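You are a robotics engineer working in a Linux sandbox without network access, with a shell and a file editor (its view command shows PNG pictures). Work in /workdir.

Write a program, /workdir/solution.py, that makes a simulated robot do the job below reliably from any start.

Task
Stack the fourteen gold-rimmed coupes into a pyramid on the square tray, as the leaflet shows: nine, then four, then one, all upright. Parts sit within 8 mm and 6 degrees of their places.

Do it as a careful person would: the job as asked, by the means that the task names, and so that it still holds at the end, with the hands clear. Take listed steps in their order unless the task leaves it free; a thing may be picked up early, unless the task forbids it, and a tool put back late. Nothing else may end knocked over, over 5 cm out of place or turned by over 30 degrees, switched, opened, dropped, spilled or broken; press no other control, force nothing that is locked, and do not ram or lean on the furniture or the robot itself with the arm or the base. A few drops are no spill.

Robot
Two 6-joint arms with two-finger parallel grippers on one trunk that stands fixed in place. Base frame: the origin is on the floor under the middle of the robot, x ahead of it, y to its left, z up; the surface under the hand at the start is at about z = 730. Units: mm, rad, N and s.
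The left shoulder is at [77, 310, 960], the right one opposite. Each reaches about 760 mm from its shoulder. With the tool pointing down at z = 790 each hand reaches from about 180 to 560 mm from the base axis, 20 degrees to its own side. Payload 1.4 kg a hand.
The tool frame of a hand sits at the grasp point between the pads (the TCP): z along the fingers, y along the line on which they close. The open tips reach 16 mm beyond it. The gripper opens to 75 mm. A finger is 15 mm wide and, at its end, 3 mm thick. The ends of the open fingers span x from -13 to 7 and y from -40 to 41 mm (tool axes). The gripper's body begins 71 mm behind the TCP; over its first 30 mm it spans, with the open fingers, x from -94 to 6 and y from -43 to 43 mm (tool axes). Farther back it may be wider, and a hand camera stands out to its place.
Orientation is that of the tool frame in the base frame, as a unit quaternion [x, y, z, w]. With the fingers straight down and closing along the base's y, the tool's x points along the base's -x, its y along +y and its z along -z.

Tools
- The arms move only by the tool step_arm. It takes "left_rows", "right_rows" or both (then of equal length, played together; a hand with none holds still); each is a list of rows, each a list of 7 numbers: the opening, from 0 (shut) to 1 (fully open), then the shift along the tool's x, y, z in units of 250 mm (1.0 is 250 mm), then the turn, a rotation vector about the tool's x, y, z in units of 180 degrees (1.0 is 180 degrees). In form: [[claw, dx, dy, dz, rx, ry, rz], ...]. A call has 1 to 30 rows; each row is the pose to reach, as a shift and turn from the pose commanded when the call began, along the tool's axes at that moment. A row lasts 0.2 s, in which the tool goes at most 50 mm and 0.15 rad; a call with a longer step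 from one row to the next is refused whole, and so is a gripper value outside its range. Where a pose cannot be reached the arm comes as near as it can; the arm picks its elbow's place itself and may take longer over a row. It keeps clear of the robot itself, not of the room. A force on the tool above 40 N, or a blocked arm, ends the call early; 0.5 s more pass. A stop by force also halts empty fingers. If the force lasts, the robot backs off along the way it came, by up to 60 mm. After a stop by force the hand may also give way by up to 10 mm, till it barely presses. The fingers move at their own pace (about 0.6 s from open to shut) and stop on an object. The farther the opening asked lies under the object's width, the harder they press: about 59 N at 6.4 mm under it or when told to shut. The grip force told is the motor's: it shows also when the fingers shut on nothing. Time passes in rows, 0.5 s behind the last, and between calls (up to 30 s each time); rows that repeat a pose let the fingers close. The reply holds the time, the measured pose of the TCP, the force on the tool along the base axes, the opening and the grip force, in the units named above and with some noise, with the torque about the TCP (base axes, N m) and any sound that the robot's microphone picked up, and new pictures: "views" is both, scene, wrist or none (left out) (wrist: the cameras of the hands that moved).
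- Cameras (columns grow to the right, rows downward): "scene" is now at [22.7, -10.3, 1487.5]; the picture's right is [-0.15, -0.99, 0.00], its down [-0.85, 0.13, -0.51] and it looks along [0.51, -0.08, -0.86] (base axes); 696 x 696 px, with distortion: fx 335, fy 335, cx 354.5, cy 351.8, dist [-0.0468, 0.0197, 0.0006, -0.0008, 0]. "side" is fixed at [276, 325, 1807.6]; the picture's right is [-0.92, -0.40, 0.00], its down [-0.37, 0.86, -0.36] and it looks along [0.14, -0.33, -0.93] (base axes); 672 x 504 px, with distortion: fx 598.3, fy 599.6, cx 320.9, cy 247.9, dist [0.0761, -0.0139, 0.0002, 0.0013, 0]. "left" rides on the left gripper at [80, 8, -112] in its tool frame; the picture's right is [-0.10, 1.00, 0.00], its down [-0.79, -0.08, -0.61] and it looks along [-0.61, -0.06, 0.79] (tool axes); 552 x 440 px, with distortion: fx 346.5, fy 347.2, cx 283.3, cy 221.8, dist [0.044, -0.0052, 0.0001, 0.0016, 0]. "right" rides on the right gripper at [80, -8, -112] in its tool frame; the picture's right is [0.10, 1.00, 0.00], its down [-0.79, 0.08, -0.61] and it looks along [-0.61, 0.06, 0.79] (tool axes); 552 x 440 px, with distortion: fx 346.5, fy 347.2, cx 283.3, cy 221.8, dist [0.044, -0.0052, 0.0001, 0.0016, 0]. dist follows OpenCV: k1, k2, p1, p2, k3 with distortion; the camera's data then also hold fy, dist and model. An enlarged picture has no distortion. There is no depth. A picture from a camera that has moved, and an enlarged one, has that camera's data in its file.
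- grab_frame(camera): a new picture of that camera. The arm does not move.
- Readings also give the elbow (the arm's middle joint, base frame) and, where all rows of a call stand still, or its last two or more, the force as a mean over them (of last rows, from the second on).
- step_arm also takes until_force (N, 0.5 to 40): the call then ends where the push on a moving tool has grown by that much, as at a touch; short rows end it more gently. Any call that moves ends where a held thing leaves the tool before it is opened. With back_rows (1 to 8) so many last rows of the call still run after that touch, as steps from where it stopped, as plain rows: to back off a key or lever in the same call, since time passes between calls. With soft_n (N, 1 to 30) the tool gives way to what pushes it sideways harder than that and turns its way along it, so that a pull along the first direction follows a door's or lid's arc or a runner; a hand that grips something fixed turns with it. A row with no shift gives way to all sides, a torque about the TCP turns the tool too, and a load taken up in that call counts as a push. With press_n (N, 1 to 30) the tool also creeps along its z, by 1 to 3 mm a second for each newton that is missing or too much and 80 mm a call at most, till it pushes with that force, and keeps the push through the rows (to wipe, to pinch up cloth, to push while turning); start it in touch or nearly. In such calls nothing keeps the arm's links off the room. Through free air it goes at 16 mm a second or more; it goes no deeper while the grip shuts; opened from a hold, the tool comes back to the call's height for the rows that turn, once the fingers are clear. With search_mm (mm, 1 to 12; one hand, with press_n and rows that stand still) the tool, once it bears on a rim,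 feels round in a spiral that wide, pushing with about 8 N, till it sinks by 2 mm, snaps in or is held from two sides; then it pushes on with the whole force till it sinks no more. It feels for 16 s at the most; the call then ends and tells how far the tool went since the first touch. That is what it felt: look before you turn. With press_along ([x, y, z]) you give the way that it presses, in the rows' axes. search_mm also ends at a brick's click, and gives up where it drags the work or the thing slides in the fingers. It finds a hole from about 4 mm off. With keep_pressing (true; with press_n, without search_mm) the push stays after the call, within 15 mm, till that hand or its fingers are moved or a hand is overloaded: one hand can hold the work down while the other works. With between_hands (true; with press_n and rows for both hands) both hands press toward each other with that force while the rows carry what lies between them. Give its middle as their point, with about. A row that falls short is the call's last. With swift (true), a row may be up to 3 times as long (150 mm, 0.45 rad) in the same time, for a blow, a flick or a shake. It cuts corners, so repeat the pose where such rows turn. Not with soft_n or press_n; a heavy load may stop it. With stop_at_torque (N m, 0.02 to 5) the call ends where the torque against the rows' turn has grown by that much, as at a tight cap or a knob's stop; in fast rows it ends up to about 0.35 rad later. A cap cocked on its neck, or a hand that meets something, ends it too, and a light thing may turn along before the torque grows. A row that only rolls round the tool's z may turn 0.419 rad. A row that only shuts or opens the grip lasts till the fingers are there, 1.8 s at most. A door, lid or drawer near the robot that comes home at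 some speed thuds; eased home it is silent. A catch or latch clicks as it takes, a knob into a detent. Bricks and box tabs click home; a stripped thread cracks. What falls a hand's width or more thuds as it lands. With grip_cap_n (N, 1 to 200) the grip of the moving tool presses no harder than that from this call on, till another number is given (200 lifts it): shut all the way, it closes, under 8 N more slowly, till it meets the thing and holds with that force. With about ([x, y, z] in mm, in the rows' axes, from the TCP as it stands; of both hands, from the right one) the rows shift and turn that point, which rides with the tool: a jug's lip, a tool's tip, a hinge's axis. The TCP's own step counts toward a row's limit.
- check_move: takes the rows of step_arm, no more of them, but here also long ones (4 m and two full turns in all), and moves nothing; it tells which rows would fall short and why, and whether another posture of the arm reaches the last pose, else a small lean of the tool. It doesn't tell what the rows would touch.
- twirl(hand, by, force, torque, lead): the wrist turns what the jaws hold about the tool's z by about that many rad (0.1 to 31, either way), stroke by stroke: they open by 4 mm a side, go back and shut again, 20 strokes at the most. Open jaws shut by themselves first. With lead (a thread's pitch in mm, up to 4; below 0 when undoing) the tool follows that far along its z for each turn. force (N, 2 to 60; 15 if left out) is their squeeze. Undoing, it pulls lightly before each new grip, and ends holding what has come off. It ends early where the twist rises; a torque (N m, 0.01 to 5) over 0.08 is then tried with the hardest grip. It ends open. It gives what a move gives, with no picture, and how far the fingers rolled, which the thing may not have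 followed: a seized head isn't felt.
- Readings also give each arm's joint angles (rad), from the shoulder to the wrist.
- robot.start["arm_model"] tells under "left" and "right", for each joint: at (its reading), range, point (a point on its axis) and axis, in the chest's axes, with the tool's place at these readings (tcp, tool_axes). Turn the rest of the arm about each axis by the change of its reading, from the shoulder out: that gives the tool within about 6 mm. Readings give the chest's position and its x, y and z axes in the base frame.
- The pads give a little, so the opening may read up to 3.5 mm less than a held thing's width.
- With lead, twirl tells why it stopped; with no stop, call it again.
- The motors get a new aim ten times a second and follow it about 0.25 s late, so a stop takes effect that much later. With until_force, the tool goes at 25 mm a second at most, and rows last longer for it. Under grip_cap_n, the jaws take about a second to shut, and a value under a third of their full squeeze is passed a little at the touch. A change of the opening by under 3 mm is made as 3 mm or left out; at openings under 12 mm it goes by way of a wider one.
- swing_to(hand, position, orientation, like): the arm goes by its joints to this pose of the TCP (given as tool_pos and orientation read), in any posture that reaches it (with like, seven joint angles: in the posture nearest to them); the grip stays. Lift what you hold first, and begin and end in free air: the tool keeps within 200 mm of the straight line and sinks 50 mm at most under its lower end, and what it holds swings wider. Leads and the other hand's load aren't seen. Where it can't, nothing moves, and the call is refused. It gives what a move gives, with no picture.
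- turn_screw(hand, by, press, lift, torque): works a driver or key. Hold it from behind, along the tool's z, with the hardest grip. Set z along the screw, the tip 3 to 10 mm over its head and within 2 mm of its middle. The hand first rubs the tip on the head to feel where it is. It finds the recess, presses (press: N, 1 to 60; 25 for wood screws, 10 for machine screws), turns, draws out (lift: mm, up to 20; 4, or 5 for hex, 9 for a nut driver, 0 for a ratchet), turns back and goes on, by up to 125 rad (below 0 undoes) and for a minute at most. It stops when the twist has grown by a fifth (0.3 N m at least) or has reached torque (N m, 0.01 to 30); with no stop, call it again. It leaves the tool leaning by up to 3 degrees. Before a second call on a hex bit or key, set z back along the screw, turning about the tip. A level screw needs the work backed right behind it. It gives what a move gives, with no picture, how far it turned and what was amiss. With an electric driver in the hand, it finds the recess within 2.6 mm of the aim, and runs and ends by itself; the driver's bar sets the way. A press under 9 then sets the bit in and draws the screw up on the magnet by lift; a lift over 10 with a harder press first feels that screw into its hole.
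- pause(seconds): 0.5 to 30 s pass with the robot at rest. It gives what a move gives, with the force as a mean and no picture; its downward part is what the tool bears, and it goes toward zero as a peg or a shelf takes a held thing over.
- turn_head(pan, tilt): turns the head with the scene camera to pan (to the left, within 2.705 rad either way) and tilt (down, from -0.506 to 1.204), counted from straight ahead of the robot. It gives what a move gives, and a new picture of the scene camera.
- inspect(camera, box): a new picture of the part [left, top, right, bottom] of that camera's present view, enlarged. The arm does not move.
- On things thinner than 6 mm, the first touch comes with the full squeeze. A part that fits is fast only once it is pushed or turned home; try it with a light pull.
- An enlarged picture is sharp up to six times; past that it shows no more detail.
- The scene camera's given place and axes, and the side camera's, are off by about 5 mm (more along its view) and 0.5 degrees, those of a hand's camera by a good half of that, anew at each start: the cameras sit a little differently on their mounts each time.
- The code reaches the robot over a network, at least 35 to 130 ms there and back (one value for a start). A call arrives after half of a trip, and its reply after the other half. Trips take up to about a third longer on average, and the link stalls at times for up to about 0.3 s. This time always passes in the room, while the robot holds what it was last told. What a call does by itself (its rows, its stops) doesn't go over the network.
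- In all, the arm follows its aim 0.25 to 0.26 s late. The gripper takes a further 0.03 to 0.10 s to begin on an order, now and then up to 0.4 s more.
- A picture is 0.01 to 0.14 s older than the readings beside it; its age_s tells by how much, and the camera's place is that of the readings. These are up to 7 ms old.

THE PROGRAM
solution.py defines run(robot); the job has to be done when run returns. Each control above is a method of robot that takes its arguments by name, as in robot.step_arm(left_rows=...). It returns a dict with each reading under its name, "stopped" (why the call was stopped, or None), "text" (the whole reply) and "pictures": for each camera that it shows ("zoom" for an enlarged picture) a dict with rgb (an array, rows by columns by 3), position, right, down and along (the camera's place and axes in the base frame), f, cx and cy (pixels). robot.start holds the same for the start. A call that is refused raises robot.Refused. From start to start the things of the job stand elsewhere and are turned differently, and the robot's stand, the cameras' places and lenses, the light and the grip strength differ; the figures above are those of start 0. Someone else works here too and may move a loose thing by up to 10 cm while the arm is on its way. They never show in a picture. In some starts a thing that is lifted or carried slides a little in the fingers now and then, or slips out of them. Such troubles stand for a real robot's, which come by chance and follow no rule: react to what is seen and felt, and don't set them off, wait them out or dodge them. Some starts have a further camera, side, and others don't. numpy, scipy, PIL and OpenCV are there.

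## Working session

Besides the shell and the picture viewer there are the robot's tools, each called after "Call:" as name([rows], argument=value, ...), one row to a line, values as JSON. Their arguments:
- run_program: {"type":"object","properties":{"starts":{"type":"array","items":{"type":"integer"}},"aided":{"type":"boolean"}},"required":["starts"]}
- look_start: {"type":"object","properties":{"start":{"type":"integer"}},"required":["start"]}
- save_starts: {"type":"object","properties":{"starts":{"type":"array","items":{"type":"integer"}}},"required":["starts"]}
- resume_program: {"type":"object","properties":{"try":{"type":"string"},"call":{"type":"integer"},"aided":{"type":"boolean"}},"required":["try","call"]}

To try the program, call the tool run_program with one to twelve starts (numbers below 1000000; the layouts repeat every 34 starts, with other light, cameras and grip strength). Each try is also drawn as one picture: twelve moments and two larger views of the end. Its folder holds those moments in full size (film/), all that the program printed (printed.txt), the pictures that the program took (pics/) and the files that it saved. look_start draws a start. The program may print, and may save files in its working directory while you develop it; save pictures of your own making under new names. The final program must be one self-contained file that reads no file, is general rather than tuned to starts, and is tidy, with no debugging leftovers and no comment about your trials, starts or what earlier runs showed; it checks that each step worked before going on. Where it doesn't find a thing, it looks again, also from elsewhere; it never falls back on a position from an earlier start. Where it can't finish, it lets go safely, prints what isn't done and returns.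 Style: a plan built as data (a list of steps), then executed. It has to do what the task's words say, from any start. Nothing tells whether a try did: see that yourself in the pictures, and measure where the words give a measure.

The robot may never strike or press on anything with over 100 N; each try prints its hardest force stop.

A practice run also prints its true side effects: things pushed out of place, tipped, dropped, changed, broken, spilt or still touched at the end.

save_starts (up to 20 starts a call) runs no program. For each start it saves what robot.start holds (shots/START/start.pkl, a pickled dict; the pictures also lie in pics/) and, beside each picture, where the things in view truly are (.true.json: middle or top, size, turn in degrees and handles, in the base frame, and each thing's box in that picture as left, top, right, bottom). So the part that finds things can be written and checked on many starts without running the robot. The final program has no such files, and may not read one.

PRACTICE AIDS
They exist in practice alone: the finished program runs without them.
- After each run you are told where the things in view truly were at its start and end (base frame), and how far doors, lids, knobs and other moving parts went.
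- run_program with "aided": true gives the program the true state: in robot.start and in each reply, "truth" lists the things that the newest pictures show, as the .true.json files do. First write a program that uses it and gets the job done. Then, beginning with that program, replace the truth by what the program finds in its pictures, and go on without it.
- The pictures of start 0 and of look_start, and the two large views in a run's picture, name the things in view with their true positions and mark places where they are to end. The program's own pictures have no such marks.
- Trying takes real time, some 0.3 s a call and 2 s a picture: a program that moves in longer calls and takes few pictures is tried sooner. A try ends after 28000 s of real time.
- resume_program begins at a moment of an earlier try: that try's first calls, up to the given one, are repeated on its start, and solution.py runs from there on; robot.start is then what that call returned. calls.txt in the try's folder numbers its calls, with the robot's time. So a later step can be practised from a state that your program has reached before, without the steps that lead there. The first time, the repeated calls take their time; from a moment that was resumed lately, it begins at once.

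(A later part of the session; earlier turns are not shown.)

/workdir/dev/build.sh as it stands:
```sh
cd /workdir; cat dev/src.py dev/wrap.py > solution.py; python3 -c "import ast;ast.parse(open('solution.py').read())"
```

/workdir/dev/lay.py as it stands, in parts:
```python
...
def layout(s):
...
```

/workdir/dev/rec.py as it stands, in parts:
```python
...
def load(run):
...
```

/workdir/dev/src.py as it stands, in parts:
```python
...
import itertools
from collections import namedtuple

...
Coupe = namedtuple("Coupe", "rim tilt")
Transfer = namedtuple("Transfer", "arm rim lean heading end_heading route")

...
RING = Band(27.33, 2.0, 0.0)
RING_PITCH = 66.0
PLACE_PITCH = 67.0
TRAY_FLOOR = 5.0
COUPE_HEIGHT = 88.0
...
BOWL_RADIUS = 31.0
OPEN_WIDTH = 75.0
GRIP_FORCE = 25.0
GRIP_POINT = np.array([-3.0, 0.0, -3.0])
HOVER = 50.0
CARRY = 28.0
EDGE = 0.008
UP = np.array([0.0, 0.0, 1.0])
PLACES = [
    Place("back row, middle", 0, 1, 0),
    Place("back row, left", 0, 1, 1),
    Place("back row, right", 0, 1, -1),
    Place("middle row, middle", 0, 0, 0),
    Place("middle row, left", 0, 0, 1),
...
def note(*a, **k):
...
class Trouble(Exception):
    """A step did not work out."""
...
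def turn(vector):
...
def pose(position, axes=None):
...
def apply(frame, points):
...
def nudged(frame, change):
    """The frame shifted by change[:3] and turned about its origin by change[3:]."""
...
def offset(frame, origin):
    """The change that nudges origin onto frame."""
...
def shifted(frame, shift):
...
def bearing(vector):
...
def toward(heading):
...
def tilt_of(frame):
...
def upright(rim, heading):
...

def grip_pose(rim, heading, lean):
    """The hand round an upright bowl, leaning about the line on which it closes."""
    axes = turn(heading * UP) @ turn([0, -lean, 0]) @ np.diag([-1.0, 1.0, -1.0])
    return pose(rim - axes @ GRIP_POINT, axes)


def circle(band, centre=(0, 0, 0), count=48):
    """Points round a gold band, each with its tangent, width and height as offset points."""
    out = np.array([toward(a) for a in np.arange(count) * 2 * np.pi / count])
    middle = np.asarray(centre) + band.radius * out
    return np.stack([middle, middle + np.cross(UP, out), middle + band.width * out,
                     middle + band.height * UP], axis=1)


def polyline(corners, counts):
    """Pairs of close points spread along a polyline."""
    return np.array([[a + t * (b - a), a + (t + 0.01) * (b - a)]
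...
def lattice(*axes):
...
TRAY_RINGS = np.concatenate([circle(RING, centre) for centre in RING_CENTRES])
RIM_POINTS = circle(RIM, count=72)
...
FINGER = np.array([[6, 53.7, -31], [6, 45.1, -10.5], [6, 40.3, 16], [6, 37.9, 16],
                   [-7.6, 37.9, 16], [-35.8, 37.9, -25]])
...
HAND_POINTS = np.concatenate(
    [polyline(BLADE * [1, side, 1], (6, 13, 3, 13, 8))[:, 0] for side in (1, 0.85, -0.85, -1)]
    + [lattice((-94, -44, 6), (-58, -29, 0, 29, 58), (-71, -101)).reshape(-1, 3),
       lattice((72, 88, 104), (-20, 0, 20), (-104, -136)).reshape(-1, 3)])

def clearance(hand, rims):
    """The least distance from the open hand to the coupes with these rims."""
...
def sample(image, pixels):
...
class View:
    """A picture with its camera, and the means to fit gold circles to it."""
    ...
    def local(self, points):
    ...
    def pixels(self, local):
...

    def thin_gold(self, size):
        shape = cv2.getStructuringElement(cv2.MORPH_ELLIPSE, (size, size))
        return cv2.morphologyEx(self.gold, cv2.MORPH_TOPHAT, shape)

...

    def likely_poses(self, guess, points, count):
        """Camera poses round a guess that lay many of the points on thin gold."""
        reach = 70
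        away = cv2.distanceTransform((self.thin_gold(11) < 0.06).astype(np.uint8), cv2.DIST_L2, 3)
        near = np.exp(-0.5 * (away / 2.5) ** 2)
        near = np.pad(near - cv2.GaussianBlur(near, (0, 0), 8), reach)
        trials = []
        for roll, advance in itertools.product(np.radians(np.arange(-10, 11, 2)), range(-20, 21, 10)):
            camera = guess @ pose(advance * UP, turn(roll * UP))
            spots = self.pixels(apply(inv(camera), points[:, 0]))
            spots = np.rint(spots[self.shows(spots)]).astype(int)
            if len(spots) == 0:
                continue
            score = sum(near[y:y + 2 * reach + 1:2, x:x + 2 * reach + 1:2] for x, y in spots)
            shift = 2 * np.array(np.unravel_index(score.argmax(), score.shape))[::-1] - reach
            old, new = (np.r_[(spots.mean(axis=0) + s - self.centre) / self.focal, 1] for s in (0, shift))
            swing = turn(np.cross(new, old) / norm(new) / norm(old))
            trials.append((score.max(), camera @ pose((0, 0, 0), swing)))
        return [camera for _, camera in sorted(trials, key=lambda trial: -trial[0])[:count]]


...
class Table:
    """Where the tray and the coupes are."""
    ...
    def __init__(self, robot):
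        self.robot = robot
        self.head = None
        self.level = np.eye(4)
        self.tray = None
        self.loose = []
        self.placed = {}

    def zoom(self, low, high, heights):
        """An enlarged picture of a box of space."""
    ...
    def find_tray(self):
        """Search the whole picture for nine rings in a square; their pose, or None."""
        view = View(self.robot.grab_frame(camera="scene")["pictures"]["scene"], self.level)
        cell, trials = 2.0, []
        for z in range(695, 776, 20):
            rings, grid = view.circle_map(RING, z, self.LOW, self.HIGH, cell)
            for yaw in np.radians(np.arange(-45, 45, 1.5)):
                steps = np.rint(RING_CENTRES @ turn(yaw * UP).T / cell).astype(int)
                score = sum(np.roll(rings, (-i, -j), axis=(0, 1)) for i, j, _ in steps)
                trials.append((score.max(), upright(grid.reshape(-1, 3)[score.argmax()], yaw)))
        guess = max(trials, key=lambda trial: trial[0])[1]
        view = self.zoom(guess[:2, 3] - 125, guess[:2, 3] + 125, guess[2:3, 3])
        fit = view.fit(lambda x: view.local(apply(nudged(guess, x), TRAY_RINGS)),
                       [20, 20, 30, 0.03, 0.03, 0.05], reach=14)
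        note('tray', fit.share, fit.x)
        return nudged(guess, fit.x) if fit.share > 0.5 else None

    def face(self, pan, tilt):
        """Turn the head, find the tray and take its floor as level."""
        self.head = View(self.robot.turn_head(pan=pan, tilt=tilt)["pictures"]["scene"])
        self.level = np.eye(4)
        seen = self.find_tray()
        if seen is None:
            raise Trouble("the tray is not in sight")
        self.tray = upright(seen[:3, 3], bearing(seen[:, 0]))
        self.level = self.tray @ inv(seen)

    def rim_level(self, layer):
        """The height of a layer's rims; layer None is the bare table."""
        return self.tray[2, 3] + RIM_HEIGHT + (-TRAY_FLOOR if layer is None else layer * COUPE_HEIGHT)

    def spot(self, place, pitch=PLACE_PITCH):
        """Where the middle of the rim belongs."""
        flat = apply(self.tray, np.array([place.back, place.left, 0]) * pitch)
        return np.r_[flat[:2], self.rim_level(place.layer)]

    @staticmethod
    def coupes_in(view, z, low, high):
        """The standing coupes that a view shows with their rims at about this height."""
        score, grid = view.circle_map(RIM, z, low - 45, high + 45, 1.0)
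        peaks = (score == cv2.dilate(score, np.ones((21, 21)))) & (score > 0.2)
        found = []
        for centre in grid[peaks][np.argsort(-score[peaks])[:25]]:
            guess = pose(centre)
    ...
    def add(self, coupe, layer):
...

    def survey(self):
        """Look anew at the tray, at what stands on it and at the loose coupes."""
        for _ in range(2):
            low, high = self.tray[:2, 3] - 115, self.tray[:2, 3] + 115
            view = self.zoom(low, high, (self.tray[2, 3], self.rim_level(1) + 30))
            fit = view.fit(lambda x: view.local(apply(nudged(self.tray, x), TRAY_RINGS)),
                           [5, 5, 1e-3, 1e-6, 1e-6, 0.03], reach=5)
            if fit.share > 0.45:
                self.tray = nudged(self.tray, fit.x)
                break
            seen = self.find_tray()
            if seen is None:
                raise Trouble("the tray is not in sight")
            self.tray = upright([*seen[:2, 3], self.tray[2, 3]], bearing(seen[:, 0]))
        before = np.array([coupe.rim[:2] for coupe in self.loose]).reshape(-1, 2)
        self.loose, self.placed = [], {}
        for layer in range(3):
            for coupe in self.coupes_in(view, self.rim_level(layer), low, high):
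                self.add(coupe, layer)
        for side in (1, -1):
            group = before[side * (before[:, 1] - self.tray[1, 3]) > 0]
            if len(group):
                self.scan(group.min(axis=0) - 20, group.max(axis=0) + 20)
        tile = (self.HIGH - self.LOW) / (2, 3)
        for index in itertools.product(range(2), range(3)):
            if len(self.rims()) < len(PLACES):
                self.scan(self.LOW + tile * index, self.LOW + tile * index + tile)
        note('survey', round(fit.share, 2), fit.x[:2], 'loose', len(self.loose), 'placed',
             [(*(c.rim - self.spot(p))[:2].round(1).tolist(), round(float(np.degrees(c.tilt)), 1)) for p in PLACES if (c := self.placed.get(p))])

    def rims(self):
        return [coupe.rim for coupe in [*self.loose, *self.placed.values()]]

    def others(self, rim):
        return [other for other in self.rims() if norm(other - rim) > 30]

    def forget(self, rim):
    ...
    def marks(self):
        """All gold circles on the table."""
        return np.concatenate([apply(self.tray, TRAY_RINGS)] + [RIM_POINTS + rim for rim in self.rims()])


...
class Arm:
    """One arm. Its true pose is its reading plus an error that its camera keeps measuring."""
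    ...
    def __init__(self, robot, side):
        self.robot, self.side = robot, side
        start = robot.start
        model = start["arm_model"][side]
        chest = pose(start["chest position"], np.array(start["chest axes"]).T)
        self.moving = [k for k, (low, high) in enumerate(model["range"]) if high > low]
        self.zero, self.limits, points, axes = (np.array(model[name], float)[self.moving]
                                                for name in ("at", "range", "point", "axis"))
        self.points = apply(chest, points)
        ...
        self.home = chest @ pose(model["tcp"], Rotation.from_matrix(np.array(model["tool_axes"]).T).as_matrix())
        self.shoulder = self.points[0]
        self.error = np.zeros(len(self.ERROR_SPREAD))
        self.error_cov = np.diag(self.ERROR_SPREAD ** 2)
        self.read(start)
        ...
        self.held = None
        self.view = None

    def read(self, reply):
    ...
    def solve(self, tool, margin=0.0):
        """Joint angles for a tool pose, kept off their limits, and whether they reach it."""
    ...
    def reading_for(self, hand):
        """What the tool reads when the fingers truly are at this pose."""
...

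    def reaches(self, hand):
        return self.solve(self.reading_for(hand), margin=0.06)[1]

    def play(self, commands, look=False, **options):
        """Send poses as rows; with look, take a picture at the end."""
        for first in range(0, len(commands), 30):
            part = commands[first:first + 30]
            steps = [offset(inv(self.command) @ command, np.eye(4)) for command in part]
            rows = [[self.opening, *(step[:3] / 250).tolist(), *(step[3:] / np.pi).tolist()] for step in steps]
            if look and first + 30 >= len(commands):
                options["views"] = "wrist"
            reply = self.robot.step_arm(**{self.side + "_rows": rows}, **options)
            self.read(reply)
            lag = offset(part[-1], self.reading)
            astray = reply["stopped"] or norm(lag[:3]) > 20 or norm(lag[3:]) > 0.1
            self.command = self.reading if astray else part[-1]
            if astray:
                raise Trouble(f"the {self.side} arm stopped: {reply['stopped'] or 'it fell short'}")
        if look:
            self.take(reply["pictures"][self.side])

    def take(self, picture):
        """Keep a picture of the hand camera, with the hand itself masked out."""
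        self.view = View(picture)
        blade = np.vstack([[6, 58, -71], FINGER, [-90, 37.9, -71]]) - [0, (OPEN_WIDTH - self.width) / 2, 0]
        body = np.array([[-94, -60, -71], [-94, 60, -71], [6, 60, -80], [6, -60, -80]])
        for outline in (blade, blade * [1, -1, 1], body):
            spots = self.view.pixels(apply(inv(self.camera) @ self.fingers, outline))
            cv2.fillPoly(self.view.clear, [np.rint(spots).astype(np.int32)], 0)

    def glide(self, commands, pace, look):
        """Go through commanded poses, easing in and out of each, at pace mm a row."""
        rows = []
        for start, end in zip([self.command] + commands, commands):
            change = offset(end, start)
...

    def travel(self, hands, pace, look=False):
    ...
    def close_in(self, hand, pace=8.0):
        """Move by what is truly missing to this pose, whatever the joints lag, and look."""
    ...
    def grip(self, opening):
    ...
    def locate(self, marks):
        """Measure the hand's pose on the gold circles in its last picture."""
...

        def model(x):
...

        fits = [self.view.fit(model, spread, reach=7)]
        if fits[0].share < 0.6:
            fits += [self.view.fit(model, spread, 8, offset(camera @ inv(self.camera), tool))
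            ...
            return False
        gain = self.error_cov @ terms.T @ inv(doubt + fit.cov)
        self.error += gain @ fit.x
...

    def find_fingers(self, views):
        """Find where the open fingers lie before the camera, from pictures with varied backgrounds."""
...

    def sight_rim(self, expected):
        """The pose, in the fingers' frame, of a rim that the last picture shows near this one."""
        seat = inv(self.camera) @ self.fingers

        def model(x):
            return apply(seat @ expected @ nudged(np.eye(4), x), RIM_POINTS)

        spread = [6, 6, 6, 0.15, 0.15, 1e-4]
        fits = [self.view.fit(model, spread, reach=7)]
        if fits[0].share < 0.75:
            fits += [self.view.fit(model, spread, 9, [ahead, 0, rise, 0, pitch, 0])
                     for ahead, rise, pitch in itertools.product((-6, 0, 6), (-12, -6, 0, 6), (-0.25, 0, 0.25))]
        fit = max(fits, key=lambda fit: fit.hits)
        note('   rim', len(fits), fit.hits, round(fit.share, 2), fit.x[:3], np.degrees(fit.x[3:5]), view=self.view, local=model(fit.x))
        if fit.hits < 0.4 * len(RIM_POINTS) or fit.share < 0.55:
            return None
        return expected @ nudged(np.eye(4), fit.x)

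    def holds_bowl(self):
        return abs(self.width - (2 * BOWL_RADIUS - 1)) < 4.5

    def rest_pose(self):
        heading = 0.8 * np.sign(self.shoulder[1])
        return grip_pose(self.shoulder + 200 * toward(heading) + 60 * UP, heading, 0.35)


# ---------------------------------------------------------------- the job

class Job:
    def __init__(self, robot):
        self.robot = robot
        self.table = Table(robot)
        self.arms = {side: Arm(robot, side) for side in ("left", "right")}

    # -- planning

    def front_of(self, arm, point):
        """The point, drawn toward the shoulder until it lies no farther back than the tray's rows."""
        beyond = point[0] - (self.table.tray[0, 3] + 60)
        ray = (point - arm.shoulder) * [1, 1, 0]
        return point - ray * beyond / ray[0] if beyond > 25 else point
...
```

View /workdir/dev/o.png

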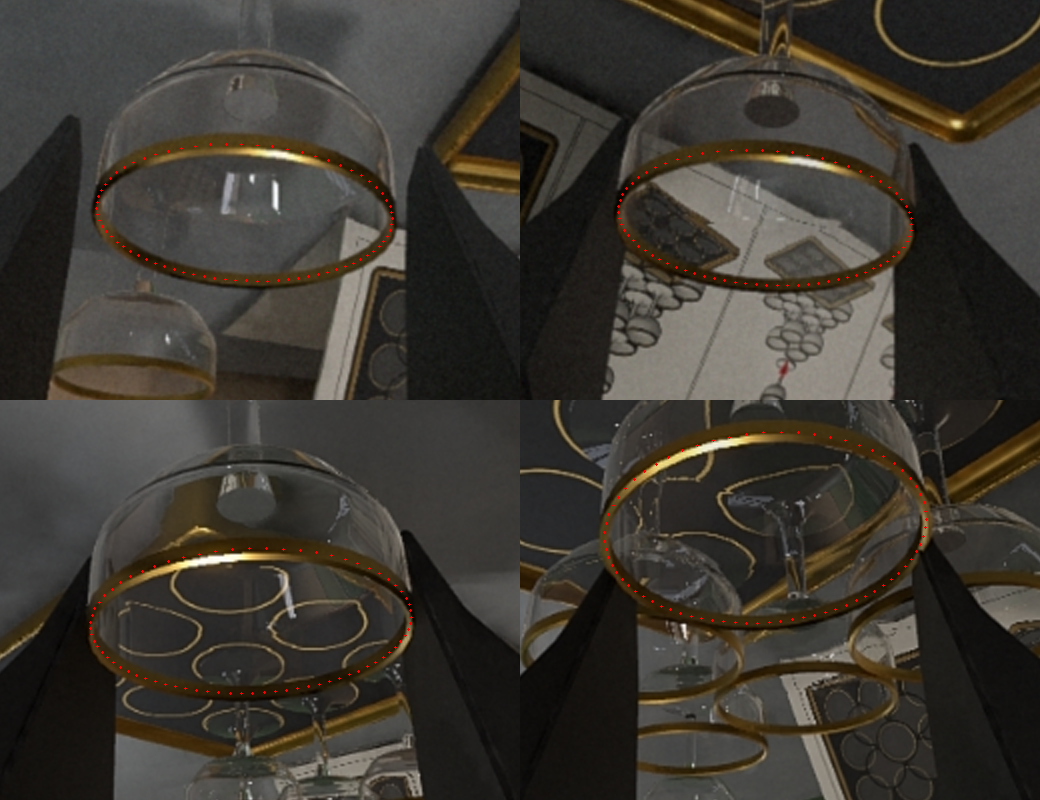

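```bash
cd /workdir && cp dev/src.py dev/src_v1.py && python3 - <<'E'
s=open('dev/src.py').read()
def rep(a,b,n=1):
    global s
    assert s.count(a)>=1,a
    s=s.replace(a,b)
rep('from collections import namedtuple','from collections import Counter, namedtuple')
rep('''Transfer = namedtuple("Transfer", "arm rim lean heading end_heading route")''',
'''Transfer = namedtuple("Transfer", "arm hold start way end")
Step = namedtuple("Step", "name action check subject tries")''')
rep('PLACE_PITCH = 67.0','PLACE_PITCH = 67.5')
rep('GRIP_POINT = np.array([-3.0, 0.0, -3.0])\nHOVER = 50.0\nCARRY = 28.0','GRIP_POINT = np.array([-7.5, 0.0, -3.0])\nGRIP_DEPTH = 6.0\nLEANS = np.radians([25, 30, 20, 35, 15, 40, 10, 44])\nHOVER = 52.0\nCARRY = 36.0')
rep('''def grip_pose(rim, heading, lean):
    """The hand round an upright bowl, leaning about the line on which it closes."""
    axes = turn(heading * UP) @ turn([0, -lean, 0]) @ np.diag([-1.0, 1.0, -1.0])
    return pose(rim - axes @ GRIP_POINT, axes)
''','''def grip_pose(rim, heading, lean):
    """The hand round an upright bowl, leaning about the line on which it closes."""
    axes = turn(heading * UP) @ turn([0, -lean, 0]) @ np.diag([-1.0, 1.0, -1.0])
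    return pose(rim - GRIP_DEPTH * UP - axes @ GRIP_POINT, axes)


def raised(frame, rise):
    return shifted(frame, rise * UP)


def between(frames, spacing):
    """Poses spread along the straight legs from one frame to the next."""
    legs = [(start, offset(end, start)) for start, end in zip(frames, frames[1:])]
    return [nudged(start, change * part) for start, change in legs
            for part in np.linspace(0, 1, 2 + int(norm(change[:3]) / spacing))]
''')
rep('''       lattice((72, 88, 104), (-20, 0, 20), (-104, -136)).reshape(-1, 3)])''',
'''       [[x, y, z] for x, z in ((70, -100), (92, -101), (106, -121)) for y in (-22, 0, 22)]])''')
# nearness map
rep('''    def likely_poses(self, guess, points, count):
        """Camera poses round a guess that lay many of the points on thin gold."""
        reach = 70
        away = cv2.distanceTransform((self.thin_gold(11) < 0.06).astype(np.uint8), cv2.DIST_L2, 3)
        near = np.exp(-0.5 * (away / 2.5) ** 2)
        near = np.pad(near - cv2.GaussianBlur(near, (0, 0), 8), reach)
''','''    def near_gold(self, size):
        """For each pixel, how much nearer it lies to a gold line than its surroundings do."""
        away = cv2.distanceTransform((self.thin_gold(size) < 0.06).astype(np.uint8), cv2.DIST_L2, 3)
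        near = np.exp(-0.5 * (away / 2.5) ** 2)
        return near - cv2.GaussianBlur(near, (0, 0), 8)

    def likely_poses(self, guess, points, count):
        """Camera poses round a guess that lay many of the points on thin gold."""
        reach = 70
        near = np.pad(self.near_gold(11), reach)
''')
rep('''    def thin_gold(self, size):''','''    def hide(self, local):
        """Disregard the part of the picture that these points span."""
        cv2.fillConvexPoly(self.clear, cv2.convexHull(np.rint(self.pixels(local)).astype(np.int32)), 0)

    def thin_gold(self, size):''')
# table
rep('''        self.tray = None
        self.loose = []''','''        self.tray = None
        self.ring_share = 0.8
        self.loose = []''')
rep('return nudged(guess, fit.x) if fit.share > 0.5 else None','return nudged(guess, fit.x) if fit.share > 0.6 * self.ring_share else None')
a=s.index('    def face(self, pan, tilt):'); b=s.index('    def rim_level(')
s=s[:a]+'''    def face(self, pan, tilt):
        if (pan, tilt) != self.facing:
            self.head = View(self.robot.turn_head(pan=pan, tilt=tilt)["pictures"]["scene"])
            self.facing = pan, tilt

    def view_tray(self):
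        """Measure the tray in an enlarged picture, and give that. Its floor is taken as level."""
        for attempt in range(2):
            if attempt or self.tray is None:
                seen = self.find_tray()
                if seen is None:
                    return None
                if self.tray is None:
                    self.tray = upright(seen[:3, 3], bearing(seen[:, 0]))
                    self.level = self.tray @ inv(seen)
                self.tray = upright([*seen[:2, 3], self.tray[2, 3]], bearing(seen[:, 0]))
            view = self.zoom(self.tray[:2, 3] - 115, self.tray[:2, 3] + 115, (self.tray[2, 3], self.rim_level(1) + 30))
            fit = view.fit(lambda x: view.local(apply(nudged(self.tray, x), TRAY_RINGS)),
                           [5, 5, 1e-3, 1e-6, 1e-6, 0.03], reach=5)
            note('view_tray', round(fit.share, 2), fit.x[:2])
            if fit.share > 0.72 * self.ring_share:
                self.tray, self.ring_share = nudged(self.tray, fit.x), fit.share
                return view
        return None

'''+s[b:]
rep('''        self.head = None
''','''        self.head = self.facing = None
''')
a=s.index('    def survey(self):'); b=s.index('        before = np.array([coupe.rim[:2]')
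s=s[:a]+'''    def survey(self):
        """Look anew at the tray, at what stands on it and at the loose coupes; whether all were found."""
        view = self.view_tray()
        if view is None:
            raise Trouble("the tray is not in sight")
        low, high = self.tray[:2, 3] - 115, self.tray[:2, 3] + 115
'''+s[b:]
a=s.index("        note('survey'"); b=s.index('    def rims(self):')
s=s[:a]+'''        note('survey', 'loose', len(self.loose), 'placed', [(*(c.rim - self.spot(p, RING_PITCH))[:2].round(1).tolist(), round(float(np.degrees(c.tilt)), 1)) for p in PLACES if (c := self.placed.get(p))])
        return len(self.rims()) >= len(PLACES)

    def settled(self, place):
        coupe = self.placed.get(place)
        return (coupe is not None and norm(coupe.rim - self.spot(place, RING_PITCH)) < 6.5
                and coupe.tilt < np.radians(4.5))

'''+s[b:]
rep('''        """All gold circles on the table."""
        return np.concatenate([apply(self.tray, TRAY_RINGS)] + [RIM_POINTS + rim for rim in self.rims()])''',
'''        """All rims, and the rings on which nothing stands."""
        rings = [circle(RING, np.array([place.back, place.left, 0]) * RING_PITCH)
                 for place in PLACES if place.layer == 0 and place not in self.placed]
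        return np.concatenate([apply(self.tray, ring) for ring in rings] + [RIM_POINTS + rim for rim in self.rims()])''')
# arm
rep('''    def reaches(self, hand):
        return self.solve(self.reading_for(hand), margin=0.06)[1]
''','''    def reaches(self, hand):
        room = norm((apply(hand, HAND_POINTS) - self.shoulder)[:, :2], axis=1).min()
        return room > 75 and self.solve(self.reading_for(hand), margin=0.06)[1]

    def rows(self, commands):
        steps = [offset(inv(self.command) @ command, np.eye(4)) for command in commands]
        return {self.side + "_rows": [[self.opening, *(step[:3] / 250).tolist(), *(step[3:] / np.pi).tolist()]
                                      for step in steps]}

    def can_travel(self, hands):
        return "fall short" not in self.robot.check_move(**self.rows(map(self.reading_for, hands)))["text"]
''')
a=s.index('            steps = [offset(inv(self.command) @ command, np.eye(4)) for command in part]'); b=s.index('    def glide(self')
s=s[:a]+'''            if look and first + 30 >= len(commands):
                options["views"] = "wrist"
            reply = self.robot.step_arm(**self.rows(part), **options)
            self.read(reply)
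            lag = offset(part[-1], self.reading)
            astray = reply["stopped"] or "out of reach" in reply["text"] or norm(lag[:3]) > 25
            self.command = self.reading if astray else part[-1]
            if astray:
                raise Trouble(f"the {self.side} arm stopped: {reply['stopped'] or 'it fell short'}")
        if look:
            self.picture = reply["pictures"][self.side]

    def outlook(self):
        """The last picture without the hand itself and what it holds."""
        view, seat = View(self.picture), inv(self.camera) @ self.fingers
        blade = np.vstack([[6, 58, -71], FINGER, [-90, 37.9, -71]]) - [0, (OPEN_WIDTH - self.width) / 2, 0]
        body = np.array([[-94, -60, -71], [-94, 60, -71], [6, 60, -80], [6, -60, -80]])
        for outline in (blade, blade * [1, -1, 1], body):
            view.hide(apply(seat, outline))
        if self.held is not None:
            rim = RIM_POINTS[:, 0]
            view.hide(apply(seat @ self.held, np.vstack([1.1 * rim + 3 * UP, 0.8 * rim - 28 * UP])))
        return view

'''+s[b:]
rep('        self.view = None\n','        self.picture = None\n')
a=s.index('        fits = [self.view.fit(model, spread, reach=7)]\n        if fits[0].share < 0.6:'); b=s.index('        gain = self.error_cov')
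s=s[:a]+'''        view = self.outlook()
        fits = [view.fit(model, spread, reach=7)]
        if fits[0].share < (0.7 if spread[3:].max() > 0.05 else 0.5):
            fits += [view.fit(model, spread, 8, offset(camera @ inv(self.camera), tool))
                     for camera in view.likely_poses(tool @ self.camera, marks, 6)]
        fit = max(fits, key=lambda fit: fit.hits * np.all(np.abs(fit.x) < 1.5 * spread))
        note('   locate', len(fits), fit.hits, round(fit.share, 2), fit.x[:3], np.degrees(fit.x[3:]), view=view, local=model(fit.x))
        if fit.hits < 25 or fit.share < 0.4 or np.any(np.abs(fit.x) > 1.5 * spread):
            note('NOLOCATE', fit.hits, fit.share)
            return False
'''+s[b:]
a=s.index('    def sight_rim(self, expected):')
s=s[:a]+'''    def sight_rim(self, expected):
        """The pose, in the fingers' frame, of a rim that the last picture shows near this one."""
        view, seat = View(self.picture), inv(self.camera) @ self.fingers

        def fitted(guess):
            fit = view.fit(lambda x: apply(seat @ guess @ nudged(np.eye(4), x), RIM_POINTS),
                           [6, 6, 6, 0.15, 0.15, 1e-4], reach=7)
            return fit.hits / len(RIM_POINTS), guess @ nudged(np.eye(4), fit.x)

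        fits = [fitted(expected)]
        if fits[0][0] < 0.7:
            pivots = [expected @ pose((0, 0, 0), turn([0, pitch, 0])) for pitch in np.arange(-0.6, 0.61, 0.1)]
            slides = lattice(np.arange(-20, 21, 2), (-2, 0, 2), np.arange(-26, 15, 2)).reshape(-1, 3) @ expected[:3, :3].T
            near = view.near_gold(17)
            trials = []
            for pivot in pivots:
                score = sample(near, view.pixels(apply(seat, apply(pivot, RIM_POINTS[::2, 0]) + slides[:, None]))).sum(axis=1)
                trials += [(score[k], shifted(pivot, slides[k])) for k in np.argsort(-score)[:3]]
            fits += [fitted(guess) for _, guess in sorted(trials, key=lambda trial: -trial[0])[:15]]
        share, rim = max(fits, key=lambda fit: fit[0] - 0.2 * norm(offset(fit[1], expected)[3:]))
        note('   rim', len(fits), round(share, 2), offset(rim, expected)[:3], np.degrees(offset(rim, expected)[3:]), view=view, local=apply(seat @ rim, RIM_POINTS))
        return rim if share > 0.5 else None

    def holds_bowl(self):
        return abs(self.width - (2 * BOWL_RADIUS - 2)) < 5

    def tucked(self, heading):
        """The hand drawn in toward the shoulder, above everything on the table."""
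        return grip_pose(self.shoulder + 230 * toward(heading) + 85 * UP, heading, 0.35)

    def tucked_before(self, hand):
        return self.tucked(bearing(hand[:3, 3] - self.shoulder))

    def park(self, spread=0.8):
        """Draw the hand in and swing it out of the head camera's sight."""
        rest = self.tucked(spread * self.outward)
        if norm(offset(rest, self.hand())[:3]) > 20:
            self.travel([self.tucked_before(self.hand()), rest], 42)


# ---------------------------------------------------------------- choosing a coupe and its way

class Planner:
    """Finds the transfers by which one arm could bring a coupe to one place."""

    def __init__(self, table, arm, place):
        self.table, self.arm, self.place = table, arm, place
        self.spot = table.spot(place)

    def front_of(self, point):
        """The point, drawn toward the shoulder until it is well before the leaflet behind the tray."""
        beyond = point[0] - (self.table.tray[0, 3] + 60)
        ray = (point - self.arm.shoulder) * [1, 1, 0]
        return point - ray * beyond / ray[0] if beyond > 25 else point

    def route(self, start, end, rims, room):
        """The shortest level way for a coupe that keeps room from all others, or None."""
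        centres = np.array([rim[:2] for rim in rims]).reshape(-1, 2)
        ring = np.array([toward(a)[:2] for a in np.arange(12) * np.pi / 6]) * (room + 4)
        nodes = np.vstack([start[:2], end[:2], self.front_of(start)[:2], (centres[:, None] + ring).reshape(-1, 2)])
        legs = nodes[None] - nodes[:, None]
        length = norm(legs, axis=-1) + 1e-6
        free = np.ones(length.shape, bool)
        for centre in centres:
            part = np.clip(np.einsum("ijk,ik->ij", legs, centre - nodes) / length ** 2, 0, 1)
            least = min(room, norm(centre - start[:2]) - 1, norm(centre - end[:2]) - 1)
            free &= norm(nodes[:, None] + part[..., None] * legs - centre, axis=-1) > least
        behind = nodes[:, 0] > self.table.tray[0, 3] + 85
        ray = (start - self.arm.shoulder)[:2]
        along_arm = np.abs(legs @ ray) > 0.9 * length * norm(ray)
        free &= along_arm | ~(behind[:, None] | behind[None])
        off_table = nodes[:, 0] < min(start[0], end[0], self.table.tray[0, 3] - 110) - 10
        free &= ~(off_table[:, None] | off_table[None])
        cost, previous = dijkstra((length + 40) * free, indices=0, return_predecessors=True)
        if not np.isfinite(cost[1]):
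            return None
        way = [1]
        while way[-1] != 0:
            way.append(previous[way[-1]])
        return nodes[way[::-1]]

    def gate(self, rim, rims):
        """A free spot beside the tray at which a coupe for an upper layer is lifted."""
        for left, back in itertools.product((160, 220), (0, -50, 50, -100)):
            gate = apply(self.table.tray, np.array([110 * self.place.back + back, self.arm.outward * left, 0]))
            if norm((gate - rim)[:2]) < 50:
                break
            if all(norm((gate - other)[:2]) > 75 for other in rims):
                return gate
        return self.front_of(rim)

    def way(self, rim, heading, rims):
        """The rim's way from above where it stands to above its place, and the cost of that way."""
        low = max(rim[2] + 15, self.table.rim_level(None) + CARRY)
        if self.place.layer == 0:
            last = gate = np.r_[(self.spot - 6 * toward(heading))[:2], low]
        else:
            last, gate = self.spot + 28 * UP, self.gate(rim, rims)
        if norm((rim - self.spot)[:2]) < 30:
            return [np.r_[rim[:2], last[2]], last], 0
        level = [other for other in rims if other[2] > last[2] - COUPE_HEIGHT]
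        above = self.route(gate, last, level, 70) if self.place.layer else [gate[:2]]
        for room, penalty in ((76, 0), (66, 150)):
            below = self.route(rim, gate, rims, room)
            if below is not None and above is not None:
                way = [np.r_[point, low] for point in below] + [np.r_[point, last[2]] for point in above]
                break
        else:
            high, penalty = max(other[2] for other in rims) + COUPE_HEIGHT + 25, 1000
            way = [np.r_[rim[:2], low], *(np.r_[point[:2], high] for point in (rim, self.front_of(rim), last)), last]
        way = way[:1] + [b for a, b in zip(way, way[1:]) if norm(b - a) > 1]
        return way, penalty + norm(np.diff(way, axis=0), axis=1).sum()

    def heading(self, rim, lean, rims):
        """The reachable heading at which the hand has most room round a bowl, and that room."""
        straight = bearing(rim - self.arm.shoulder)
        options = []
        for swing in np.radians(np.arange(-60, 61, 3)):
            room = clearance(grip_pose(rim, straight + swing, lean), rims)
            options.append((min(room, 14) - 8 * abs(swing), straight + swing, room))
        if self.arm.solve(self.arm.reading_for(grip_pose(rim + HOVER * UP, straight, lean)))[1]:
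            for _, heading, room in sorted(options, reverse=True)[:20]:
                if room > 0 and all(self.arm.reaches(grip_pose(rim + rise * UP, heading, lean)) for rise in (HOVER, -5)):
                    return heading, room
        return None, 0

    def options(self, candidates):
        """Transfers of the coupes with these rims, each with its cost."""
        for rank, lean in enumerate(LEANS):
            if self.place.back == 1 and lean < LEANS[0]:
                continue
            last, end_room = self.heading(self.spot, lean, self.table.others(self.spot, 2 * BOWL_RADIUS))
            for rim in candidates if last is not None else ():
                rims = self.table.others(rim)
                first, room = self.heading(rim, lean, rims)
                if first is None:
                    continue
                points, cost = self.way(rim, last, rims)
                run = np.r_[0, np.cumsum(norm(np.diff(points, axis=0), axis=1))] + 1e-6
                way = [upright(point, first + (last - first) * part) for point, part in zip(points, run / run[-1])]
                cost += (40 * rank + 40 * max(0, 10 - room) + 100 * max(0, 4 - end_room)
                         + 5 * min(norm((rim - self.arm.shoulder)[:2]), 310))
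                hold = inv(grip_pose(np.zeros(3), 0, lean))
                yield cost, Transfer(self.arm, hold, upright(rim, first), way, upright(self.spot, last))

    def feasible(self, transfer):
        """Whether the hand keeps off the other coupes and the robot all the way there and back."""
        arm = self.arm
        coupes = [raised(transfer.start, HOVER), transfer.start, *transfer.way, transfer.end, raised(transfer.end, HOVER)]
        hands = [coupe @ inv(transfer.hold) for coupe in coupes]
        path = [arm.tucked_before(hands[0]), *hands, arm.tucked_before(hands[-1])]
        rims = self.table.others(transfer.start[:3, 3])
        strayed = [shifted(hand, -6 * (UP + toward(bearing(hand[:3, 3] - arm.shoulder)))) for hand in path]
        return (all(clearance(hand, rims) > 0 for hand in between(path, 20)) and all(map(arm.reaches, hands))
                and arm.can_travel(strayed))

    def best(self, candidates):
        options = sorted(self.options(candidates), key=lambda option: option[0])
        return next((transfer for _, transfer in options if self.feasible(transfer)), None)


# ---------------------------------------------------------------- the job

class Job:
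    # Head pan and tilt, and how far the arms are swung aside.
    VIEWPOINTS = [(-0.1, 1.0, 0.8), (0.25, 1.1, 1.2), (-0.45, 0.9, 1.2), (-0.1, 1.0, 1.2)]

    def __init__(self, robot):
        self.table = Table(robot)
        self.arms = {side: Arm(robot, side) for side in ("left", "right")}
        self.mapped = False
        self.calibrated = set()

    # -- choosing

    def side_of(self, rim):
        return "left" if apply(inv(self.table.tray), rim)[1] > 0 else "right"

    def side_for(self, place):
        """The side whose coupes should fill a place, so that each arm keeps enough for its own side."""
        if place.left:
            return "left" if place.left > 0 else "right"
        table = self.table
        unfilled = [other for other in PLACES if not table.settled(other)]
        spare = (sum(self.side_of(coupe.rim) == "left" for coupe in table.loose)
                 - sum(other.left > 0 for other in unfilled))
        middle = sorted((other for other in unfilled if other.left == 0), key=lambda other: (other.layer, other.back),
                        reverse=bool(table.tray[1, 3] > 0))
        return "left" if middle.index(place) < spare else "right"

    def choose(self, place):
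        """A transfer that fills a place; a coupe that stands in the way there is taken for it."""
        table, spot = self.table, self.table.spot(place)
        in_the_way = [coupe.rim for coupe in table.unsettled()
                      if norm((coupe.rim - spot)[:2]) < 2 * BOWL_RADIUS + 2 and coupe.rim[2] > spot[2] - 50]
        candidates = [rim for rim in in_the_way or [coupe.rim for coupe in table.unsettled()] if not table.covered(rim)]
        arms = sorted(self.arms.values(), key=lambda arm: arm.side != self.side_for(place))
        for own, arm in itertools.product((True, False), arms):
            transfer = Planner(table, arm, place).best([rim for rim in candidates if (self.side_of(rim) == arm.side) == own])
            if transfer is not None:
                note('CHOSE', place.name, arm.side, transfer.start[:3, 3], np.degrees([np.pi - tilt_of(transfer.hold), bearing(transfer.start[:, 0]), bearing(transfer.end[:, 0])]), clearance(transfer.start @ inv(transfer.hold), table.others(transfer.start[:3, 3])), clearance(transfer.end @ inv(transfer.hold), table.others(transfer.start[:3, 3])), [w[:3, 3].round().tolist() for w in transfer.way])
                return transfer
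        raise Trouble("no coupe can be brought there")

    # -- handling one coupe

    def pick(self, transfer):
        """Close in on a bowl under the hand camera's eye and grip it."""
        arm, coupe, table = transfer.arm, transfer.start, self.table

        def above(rise):
            return raised(coupe, rise) @ inv(transfer.hold)

        arm.travel([arm.tucked_before(above(HOVER)), above(HOVER)], 42, look=True)
        for rise, next_rise, slack in ((HOVER, 32, np.inf), (32, 0, 2.5), (0, None, 1.8)):
            for attempt in range(5):
                if not arm.locate(table.marks()):
                    raise Trouble("things are not where they were")
                seen = arm.sight_rim(inv(arm.hand()) @ coupe)
                if seen is None or norm(offset(arm.hand() @ seen, transfer.start)[:3]) > 8:
                    raise Trouble("the coupe is not where it was")
                coupe = pose((arm.hand() @ seen)[:3, 3], coupe[:3, :3])
                miss = offset(above(rise), arm.hand())
                note('  pick', rise, coupe[:3, :3].T @ miss[:3], np.degrees(miss[3:]), offset(coupe, transfer.start)[:3])
                if attempt == 4 or (norm(miss[:2]) < slack and abs(miss[2]) < 1.5 * slack):
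                    break
                arm.close_in(above(rise))
            if next_rise is not None:
                arm.close_in(above(next_rise))
        arm.grip(0.0)
        note('  width', arm.width)
        if not arm.holds_bowl():
            raise Trouble("the fingers did not close on the bowl")
        arm.held = seen
        table.forget(coupe[:3, 3])

    def watch_held(self, arm):
        """Measure the hand and the coupe in it; the coupe's true pose."""
        if not arm.holds_bowl():
            raise Trouble("the coupe has left the fingers")
        seen = arm.sight_rim(arm.held)
        if seen is not None:
            if norm(offset(seen, arm.held)[:3]) > 3: note('SLID', arm.held[:3, 3], seen[:3, 3], np.degrees(offset(seen, arm.held)[3:]))
            arm.held = seen
        else: note('NORIM')
        arm.locate(self.table.marks())
        return arm.hand() @ arm.held

    def carry(self, arm, coupe, pace):
        arm.travel([coupe @ inv(arm.held)], pace, look=True)
        seen = self.watch_held(arm)
        note('  carry', offset(seen, coupe)[:3], np.degrees(tilt_of(seen)), 'held', arm.held[:3, 3], arm.width)

    def check_hold(self, transfer, here):
        """A coupe that has slid is not lifted high, nor taken where the hand no longer fits."""
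        arm = transfer.arm
        slide, hand = offset(arm.held, transfer.hold), transfer.end @ inv(arm.held)
        if norm(slide[:3]) > 6 or norm(slide[3:]) > 0.15:
            if (here[2, 3] < transfer.end[2, 3] or clearance(hand, self.table.rims()) < 0
                    or not arm.reaches(raised(hand, 30))):
                raise Trouble("the coupe slid in the fingers")

    def set_down(self, arm, end):
        """Line the coupe up just above its spot, then lower it until it stands."""
        def move(rise):
            arm.close_in(raised(end, rise) @ inv(arm.held), pace=5)
            miss = offset(self.watch_held(arm), end)
            note('  lower', rise, end[:3, :3].T @ miss[:3], np.degrees(end[:3, :3].T @ miss[3:]), 'held', arm.held[:3, 3], 'lag', offset(arm.reading, arm.command)[:3])
            return miss

        def line_up(rise, slack):
            for _ in range(5):
                miss = move(rise)
                if norm(miss[:2]) < slack and abs(miss[2] - rise) < 2 * slack:
                    return

        line_up(16, 2.2)
        for _ in range(3):
            line_up(4.5, 1.2)
            miss = move(-1)
            if miss[2] > 2:
                miss = move(0)
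            if norm(miss[:2]) < 2.6 and miss[2] < 3:
                return
        if norm(miss[:3]) > 7:
            raise Trouble("the coupe does not come to stand")

    @staticmethod
    def let_go(arm):
        """Open the fingers and draw them up, clear of the bowls."""
        if arm.opening < 1:
            arm.grip(1.0 if arm.width > 15 else 0.25)
        arm.held = None
        back = toward(bearing(arm.hand()[:3, 0]))
        arm.glide([shifted(arm.command, HOVER * UP + 5 * back)], 12, False)
        arm.opening = 1.0

    def deliver(self, transfer):
        """Carry the held coupe to its place; if that fails, put it back where it stood."""
        arm, passed = transfer.arm, []
        try:
            for coupe in transfer.way:
                self.carry(arm, coupe, 26 if passed else 14)
                passed.append(coupe)
                self.check_hold(transfer, coupe)
            self.set_down(arm, transfer.end)
        except Trouble as trouble:
            note('TROUBLE deliver', trouble, arm.width)
            if arm.holds_bowl():
                for coupe in reversed(passed):
                    self.carry(arm, coupe, 20)
                self.set_down(arm, transfer.start)
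            raise

    # -- steps and their checks

    def map_table(self, _):
        """Survey the table, from further viewpoints if something is missing."""
        for pan, tilt, spread in self.VIEWPOINTS:
            for arm in self.arms.values():
                arm.park(spread)
            self.table.face(pan, tilt)
            try:
                complete = self.table.survey()
            except Trouble:
                continue
            self.mapped = True
            if complete:
                return
        if not self.mapped:
            raise Trouble("the tray is not in sight")

    def is_mapped(self, _):
        return self.mapped

    def calibrate(self, side):
        """Show a hand's camera the tray from a few poses, to learn the arm's error and its fingers."""
        arm, table = self.arms[side], self.table
        centre = table.tray[:3, 3]
        straight = bearing(centre - arm.shoulder)
        span = norm((centre - arm.shoulder)[:2])
        top = max([table.rim_level(0)] + [rim[2] for rim in table.rims()])
        views, located = [], 0
        arm.travel([arm.tucked(straight)], 42)
        for swing, reach, rise, lean in ((0, max(span - 190, 250), 115, 0.25), (0, span - 110, 85, 0.5), (0, span - 40, 85, 0.7),
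                                         (0.3, 330, 75, 0.55), (0.6, 330, 75, 0.45), (0.5, 260, 75, 0.3)):
            heading = straight + arm.outward * swing
            point = np.r_[(arm.shoulder + reach * toward(heading))[:2], top + rise]
            arm.travel([grip_pose(point, heading - arm.outward * swing / 3, lean)], 42, look=True)
            located += arm.locate(table.marks())
            views.append(View(arm.picture))
        self.mapped = False
        if located < 3:
            raise Trouble(f"the {side} camera did not find the gold circles")
        arm.find_fingers(views)
        self.calibrated.add(side)

    def is_calibrated(self, side):
        return side in self.calibrated

    def fill(self, place):
        self.mapped = False
        transfer = self.choose(place)
        try:
            self.pick(transfer)
            self.deliver(transfer)
        finally:
            self.let_go(transfer.arm)

    def is_filled(self, place):
        return self.table.settled(place)


PLAN = [
    Step("find the tray and the coupes", Job.map_table, Job.is_mapped, None, 80),
    *(Step(f"calibrate the {side} hand", Job.calibrate, Job.is_calibrated, side, 3) for side in ("left", "right")),
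    *(Step(f"set a coupe: {place.name}", Job.fill, Job.is_filled, place, 6) for place in PLACES),
]


def run(robot):
    """Always work on the first step whose check fails, until none does."""
    job, tries = Job(robot), Counter()
    while undone := [step for step in PLAN if not step.check(job, step.subject)]:
        step = undone[0]
        if tries[step] == step.tries:
            print("Not done:", "; ".join(step.name for step in undone))
            return
        tries[step] += 1
        try:
            step.action(job, step.subject)
        except (Trouble, robot.Refused) as trouble:
            note('TROUBLE', step.name, trouble)
            print(f"{step.name}: {trouble}")
    print("The pyramid stands.")
'''
rep('''    def others(self, rim):
        return [other for other in self.rims() if norm(other - rim) > 30]
''','''    def others(self, rim, apart=30):
        return [other for other in self.rims() if norm(other - rim) > apart]

    def unsettled(self):
        return self.loose + [coupe for place, coupe in self.placed.items() if not self.settled(place)]

    def covered(self, rim):
        return any(other[2] > rim[2] + 30 and norm((other - rim)[:2]) < 60 for other in self.rims())
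''')
rep('''        self.shoulder = self.points[0]
''','''        self.shoulder = self.points[0]
        self.outward = np.sign(self.shoulder[1])
''')
open('dev/src.py','w').write(s)
E
cat > dev/plan_sim.py <<'E'
import sys,pickle,time; sys.path.insert(0,'dev')
import src; from src import *; from lay import layout
np.set_printoptions(precision=0,suppress=True,linewidth=220)
def proxy(self,hands):
    for h in between(hands,20):
        r=norm((h[:3,3]-self.shoulder)[:2]); w=apply(h,np.array([-44,0,-185.])); L=np.degrees(np.pi-tilt_of(h))
        if h[2,3]<840 and r<np.interp(L,[10,25,35,44],[140,225,295,310]): return False
        if h[2,3]<990 and norm((apply(h,HAND_POINTS)-self.shoulder)[:,:2],axis=1).min()<63: return False
    return True
Arm.can_travel=proxy
for s in map(int,sys.argv[1:]):
    class R: start=pickle.load(open(f'shots/{s}/start.pkl','rb'))
    tray,P,th=layout(s); job=Job(R); T=job.table
    T.tray=upright([*tray['centre'][:2],735],np.radians((tray['yaw']+45)%90-45)); T.loose=[Coupe(np.r_[p[:2],T.rim_level(None)],0) for p in P]
    out=[];t=time.time()
    for pl in PLACES:
        try: tr=job.choose(pl)
        except Trouble as e: out.append('FAIL '+pl.name); break
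        rim=tr.start[:3,3]; T.forget(rim); L=round(180-np.degrees(tilt_of(tr.hold)))
        hi=max(w[2,3] for w in tr.way)>tr.end[2,3]+50
        out.append(f"{tr.arm.side[0].upper()}{norm((rim-tr.arm.shoulder)[:2]):.0f}/{L}/{min(clearance(tr.start@inv(tr.hold),T.rims()),14):.0f}/{min(clearance(tr.end@inv(tr.hold),T.rims()),14):.0f}"+('HIGH' if hi else '')+('X' if job.side_of(rim)!=tr.arm.side else ''))
        T.placed[pl]=Coupe(T.spot(pl),0)
    print(s,' '.join(out),round(time.time()-t),flush=True)
E
export OMP_NUM_THREADS=1; (python3 dev/plan_sim.py 0 19 18 > dev/a.txt 2>&1 &  python3 dev/plan_sim.py 24 20 11 > dev/b.txt 2>&1; wait); cat dev/a.txt dev/b.txt
```

```text
0 R265/25/14/14 L466/25/14/14 R445/25/14/14 L290/25/14/14 L372/35/14/4 R346/30/14/2 L295/25/14/14 L387/35/14/4 R279/30/14/2 L520/25/14/14 R384/25/14/14 L426/25/14/14 R584/30/14/2 R379/25/14/14 17
19 R454/25/14/14 L267/25/14/14 R303/25/14/14 L208/20/14/14 L363/35/14/4 R204/15/14/0 L204/15/14/13 L309/30/14/2 R301/30/14/3 L487/25/14/14 R188/10/14/7 L439/25/14/14 R479/35/14/4 R419/25/14/14 16
18 R435/25/14/14 L473/30/14/14 R526/25/14/14 L370/25/14/14 L548/35/14/4 R313/35/14/4 L426/25/14/14 L319/35/14/4 R422/35/14/4 L472/35/14/14 R576/25/14/14 L635/40/14/14 R313/35/14/4 R533/30/14/14 15
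24 R350/25/14/14 L414/25/14/14 R440/25/14/14 L230/20/14/14 L316/35/14/4 R203/15/14/0 L225/20/14/14 L324/35/14/4 R324/35/14/4 L461/25/14/14 R196/10/14/14 L368/25/14/14 R280/30/14/2 R475/25/14/14 17
20 R513/25/14/14 L467/30/14/8 R422/25/14/14 L348/25/14/14 L437/35/14/4 R324/35/14/4 L315/25/14/14 L591/35/14/4 R423/35/14/4 L608/35/14/14 R526/25/14/14 L328/25/14/14 R338/35/14/3 R450/25/14/14 16
11 R421/25/14/14 L258/25/14/14 R323/25/14/14 L205/15/14/13 L342/35/14/4 R235/20/14/0 L418/25/14/14 L309/30/14/2 R214/20/14/1 L409/25/14/14 R298/25/14/14 L421/25/14/14 R374/35/14/3 R468/25/14/14 15
```

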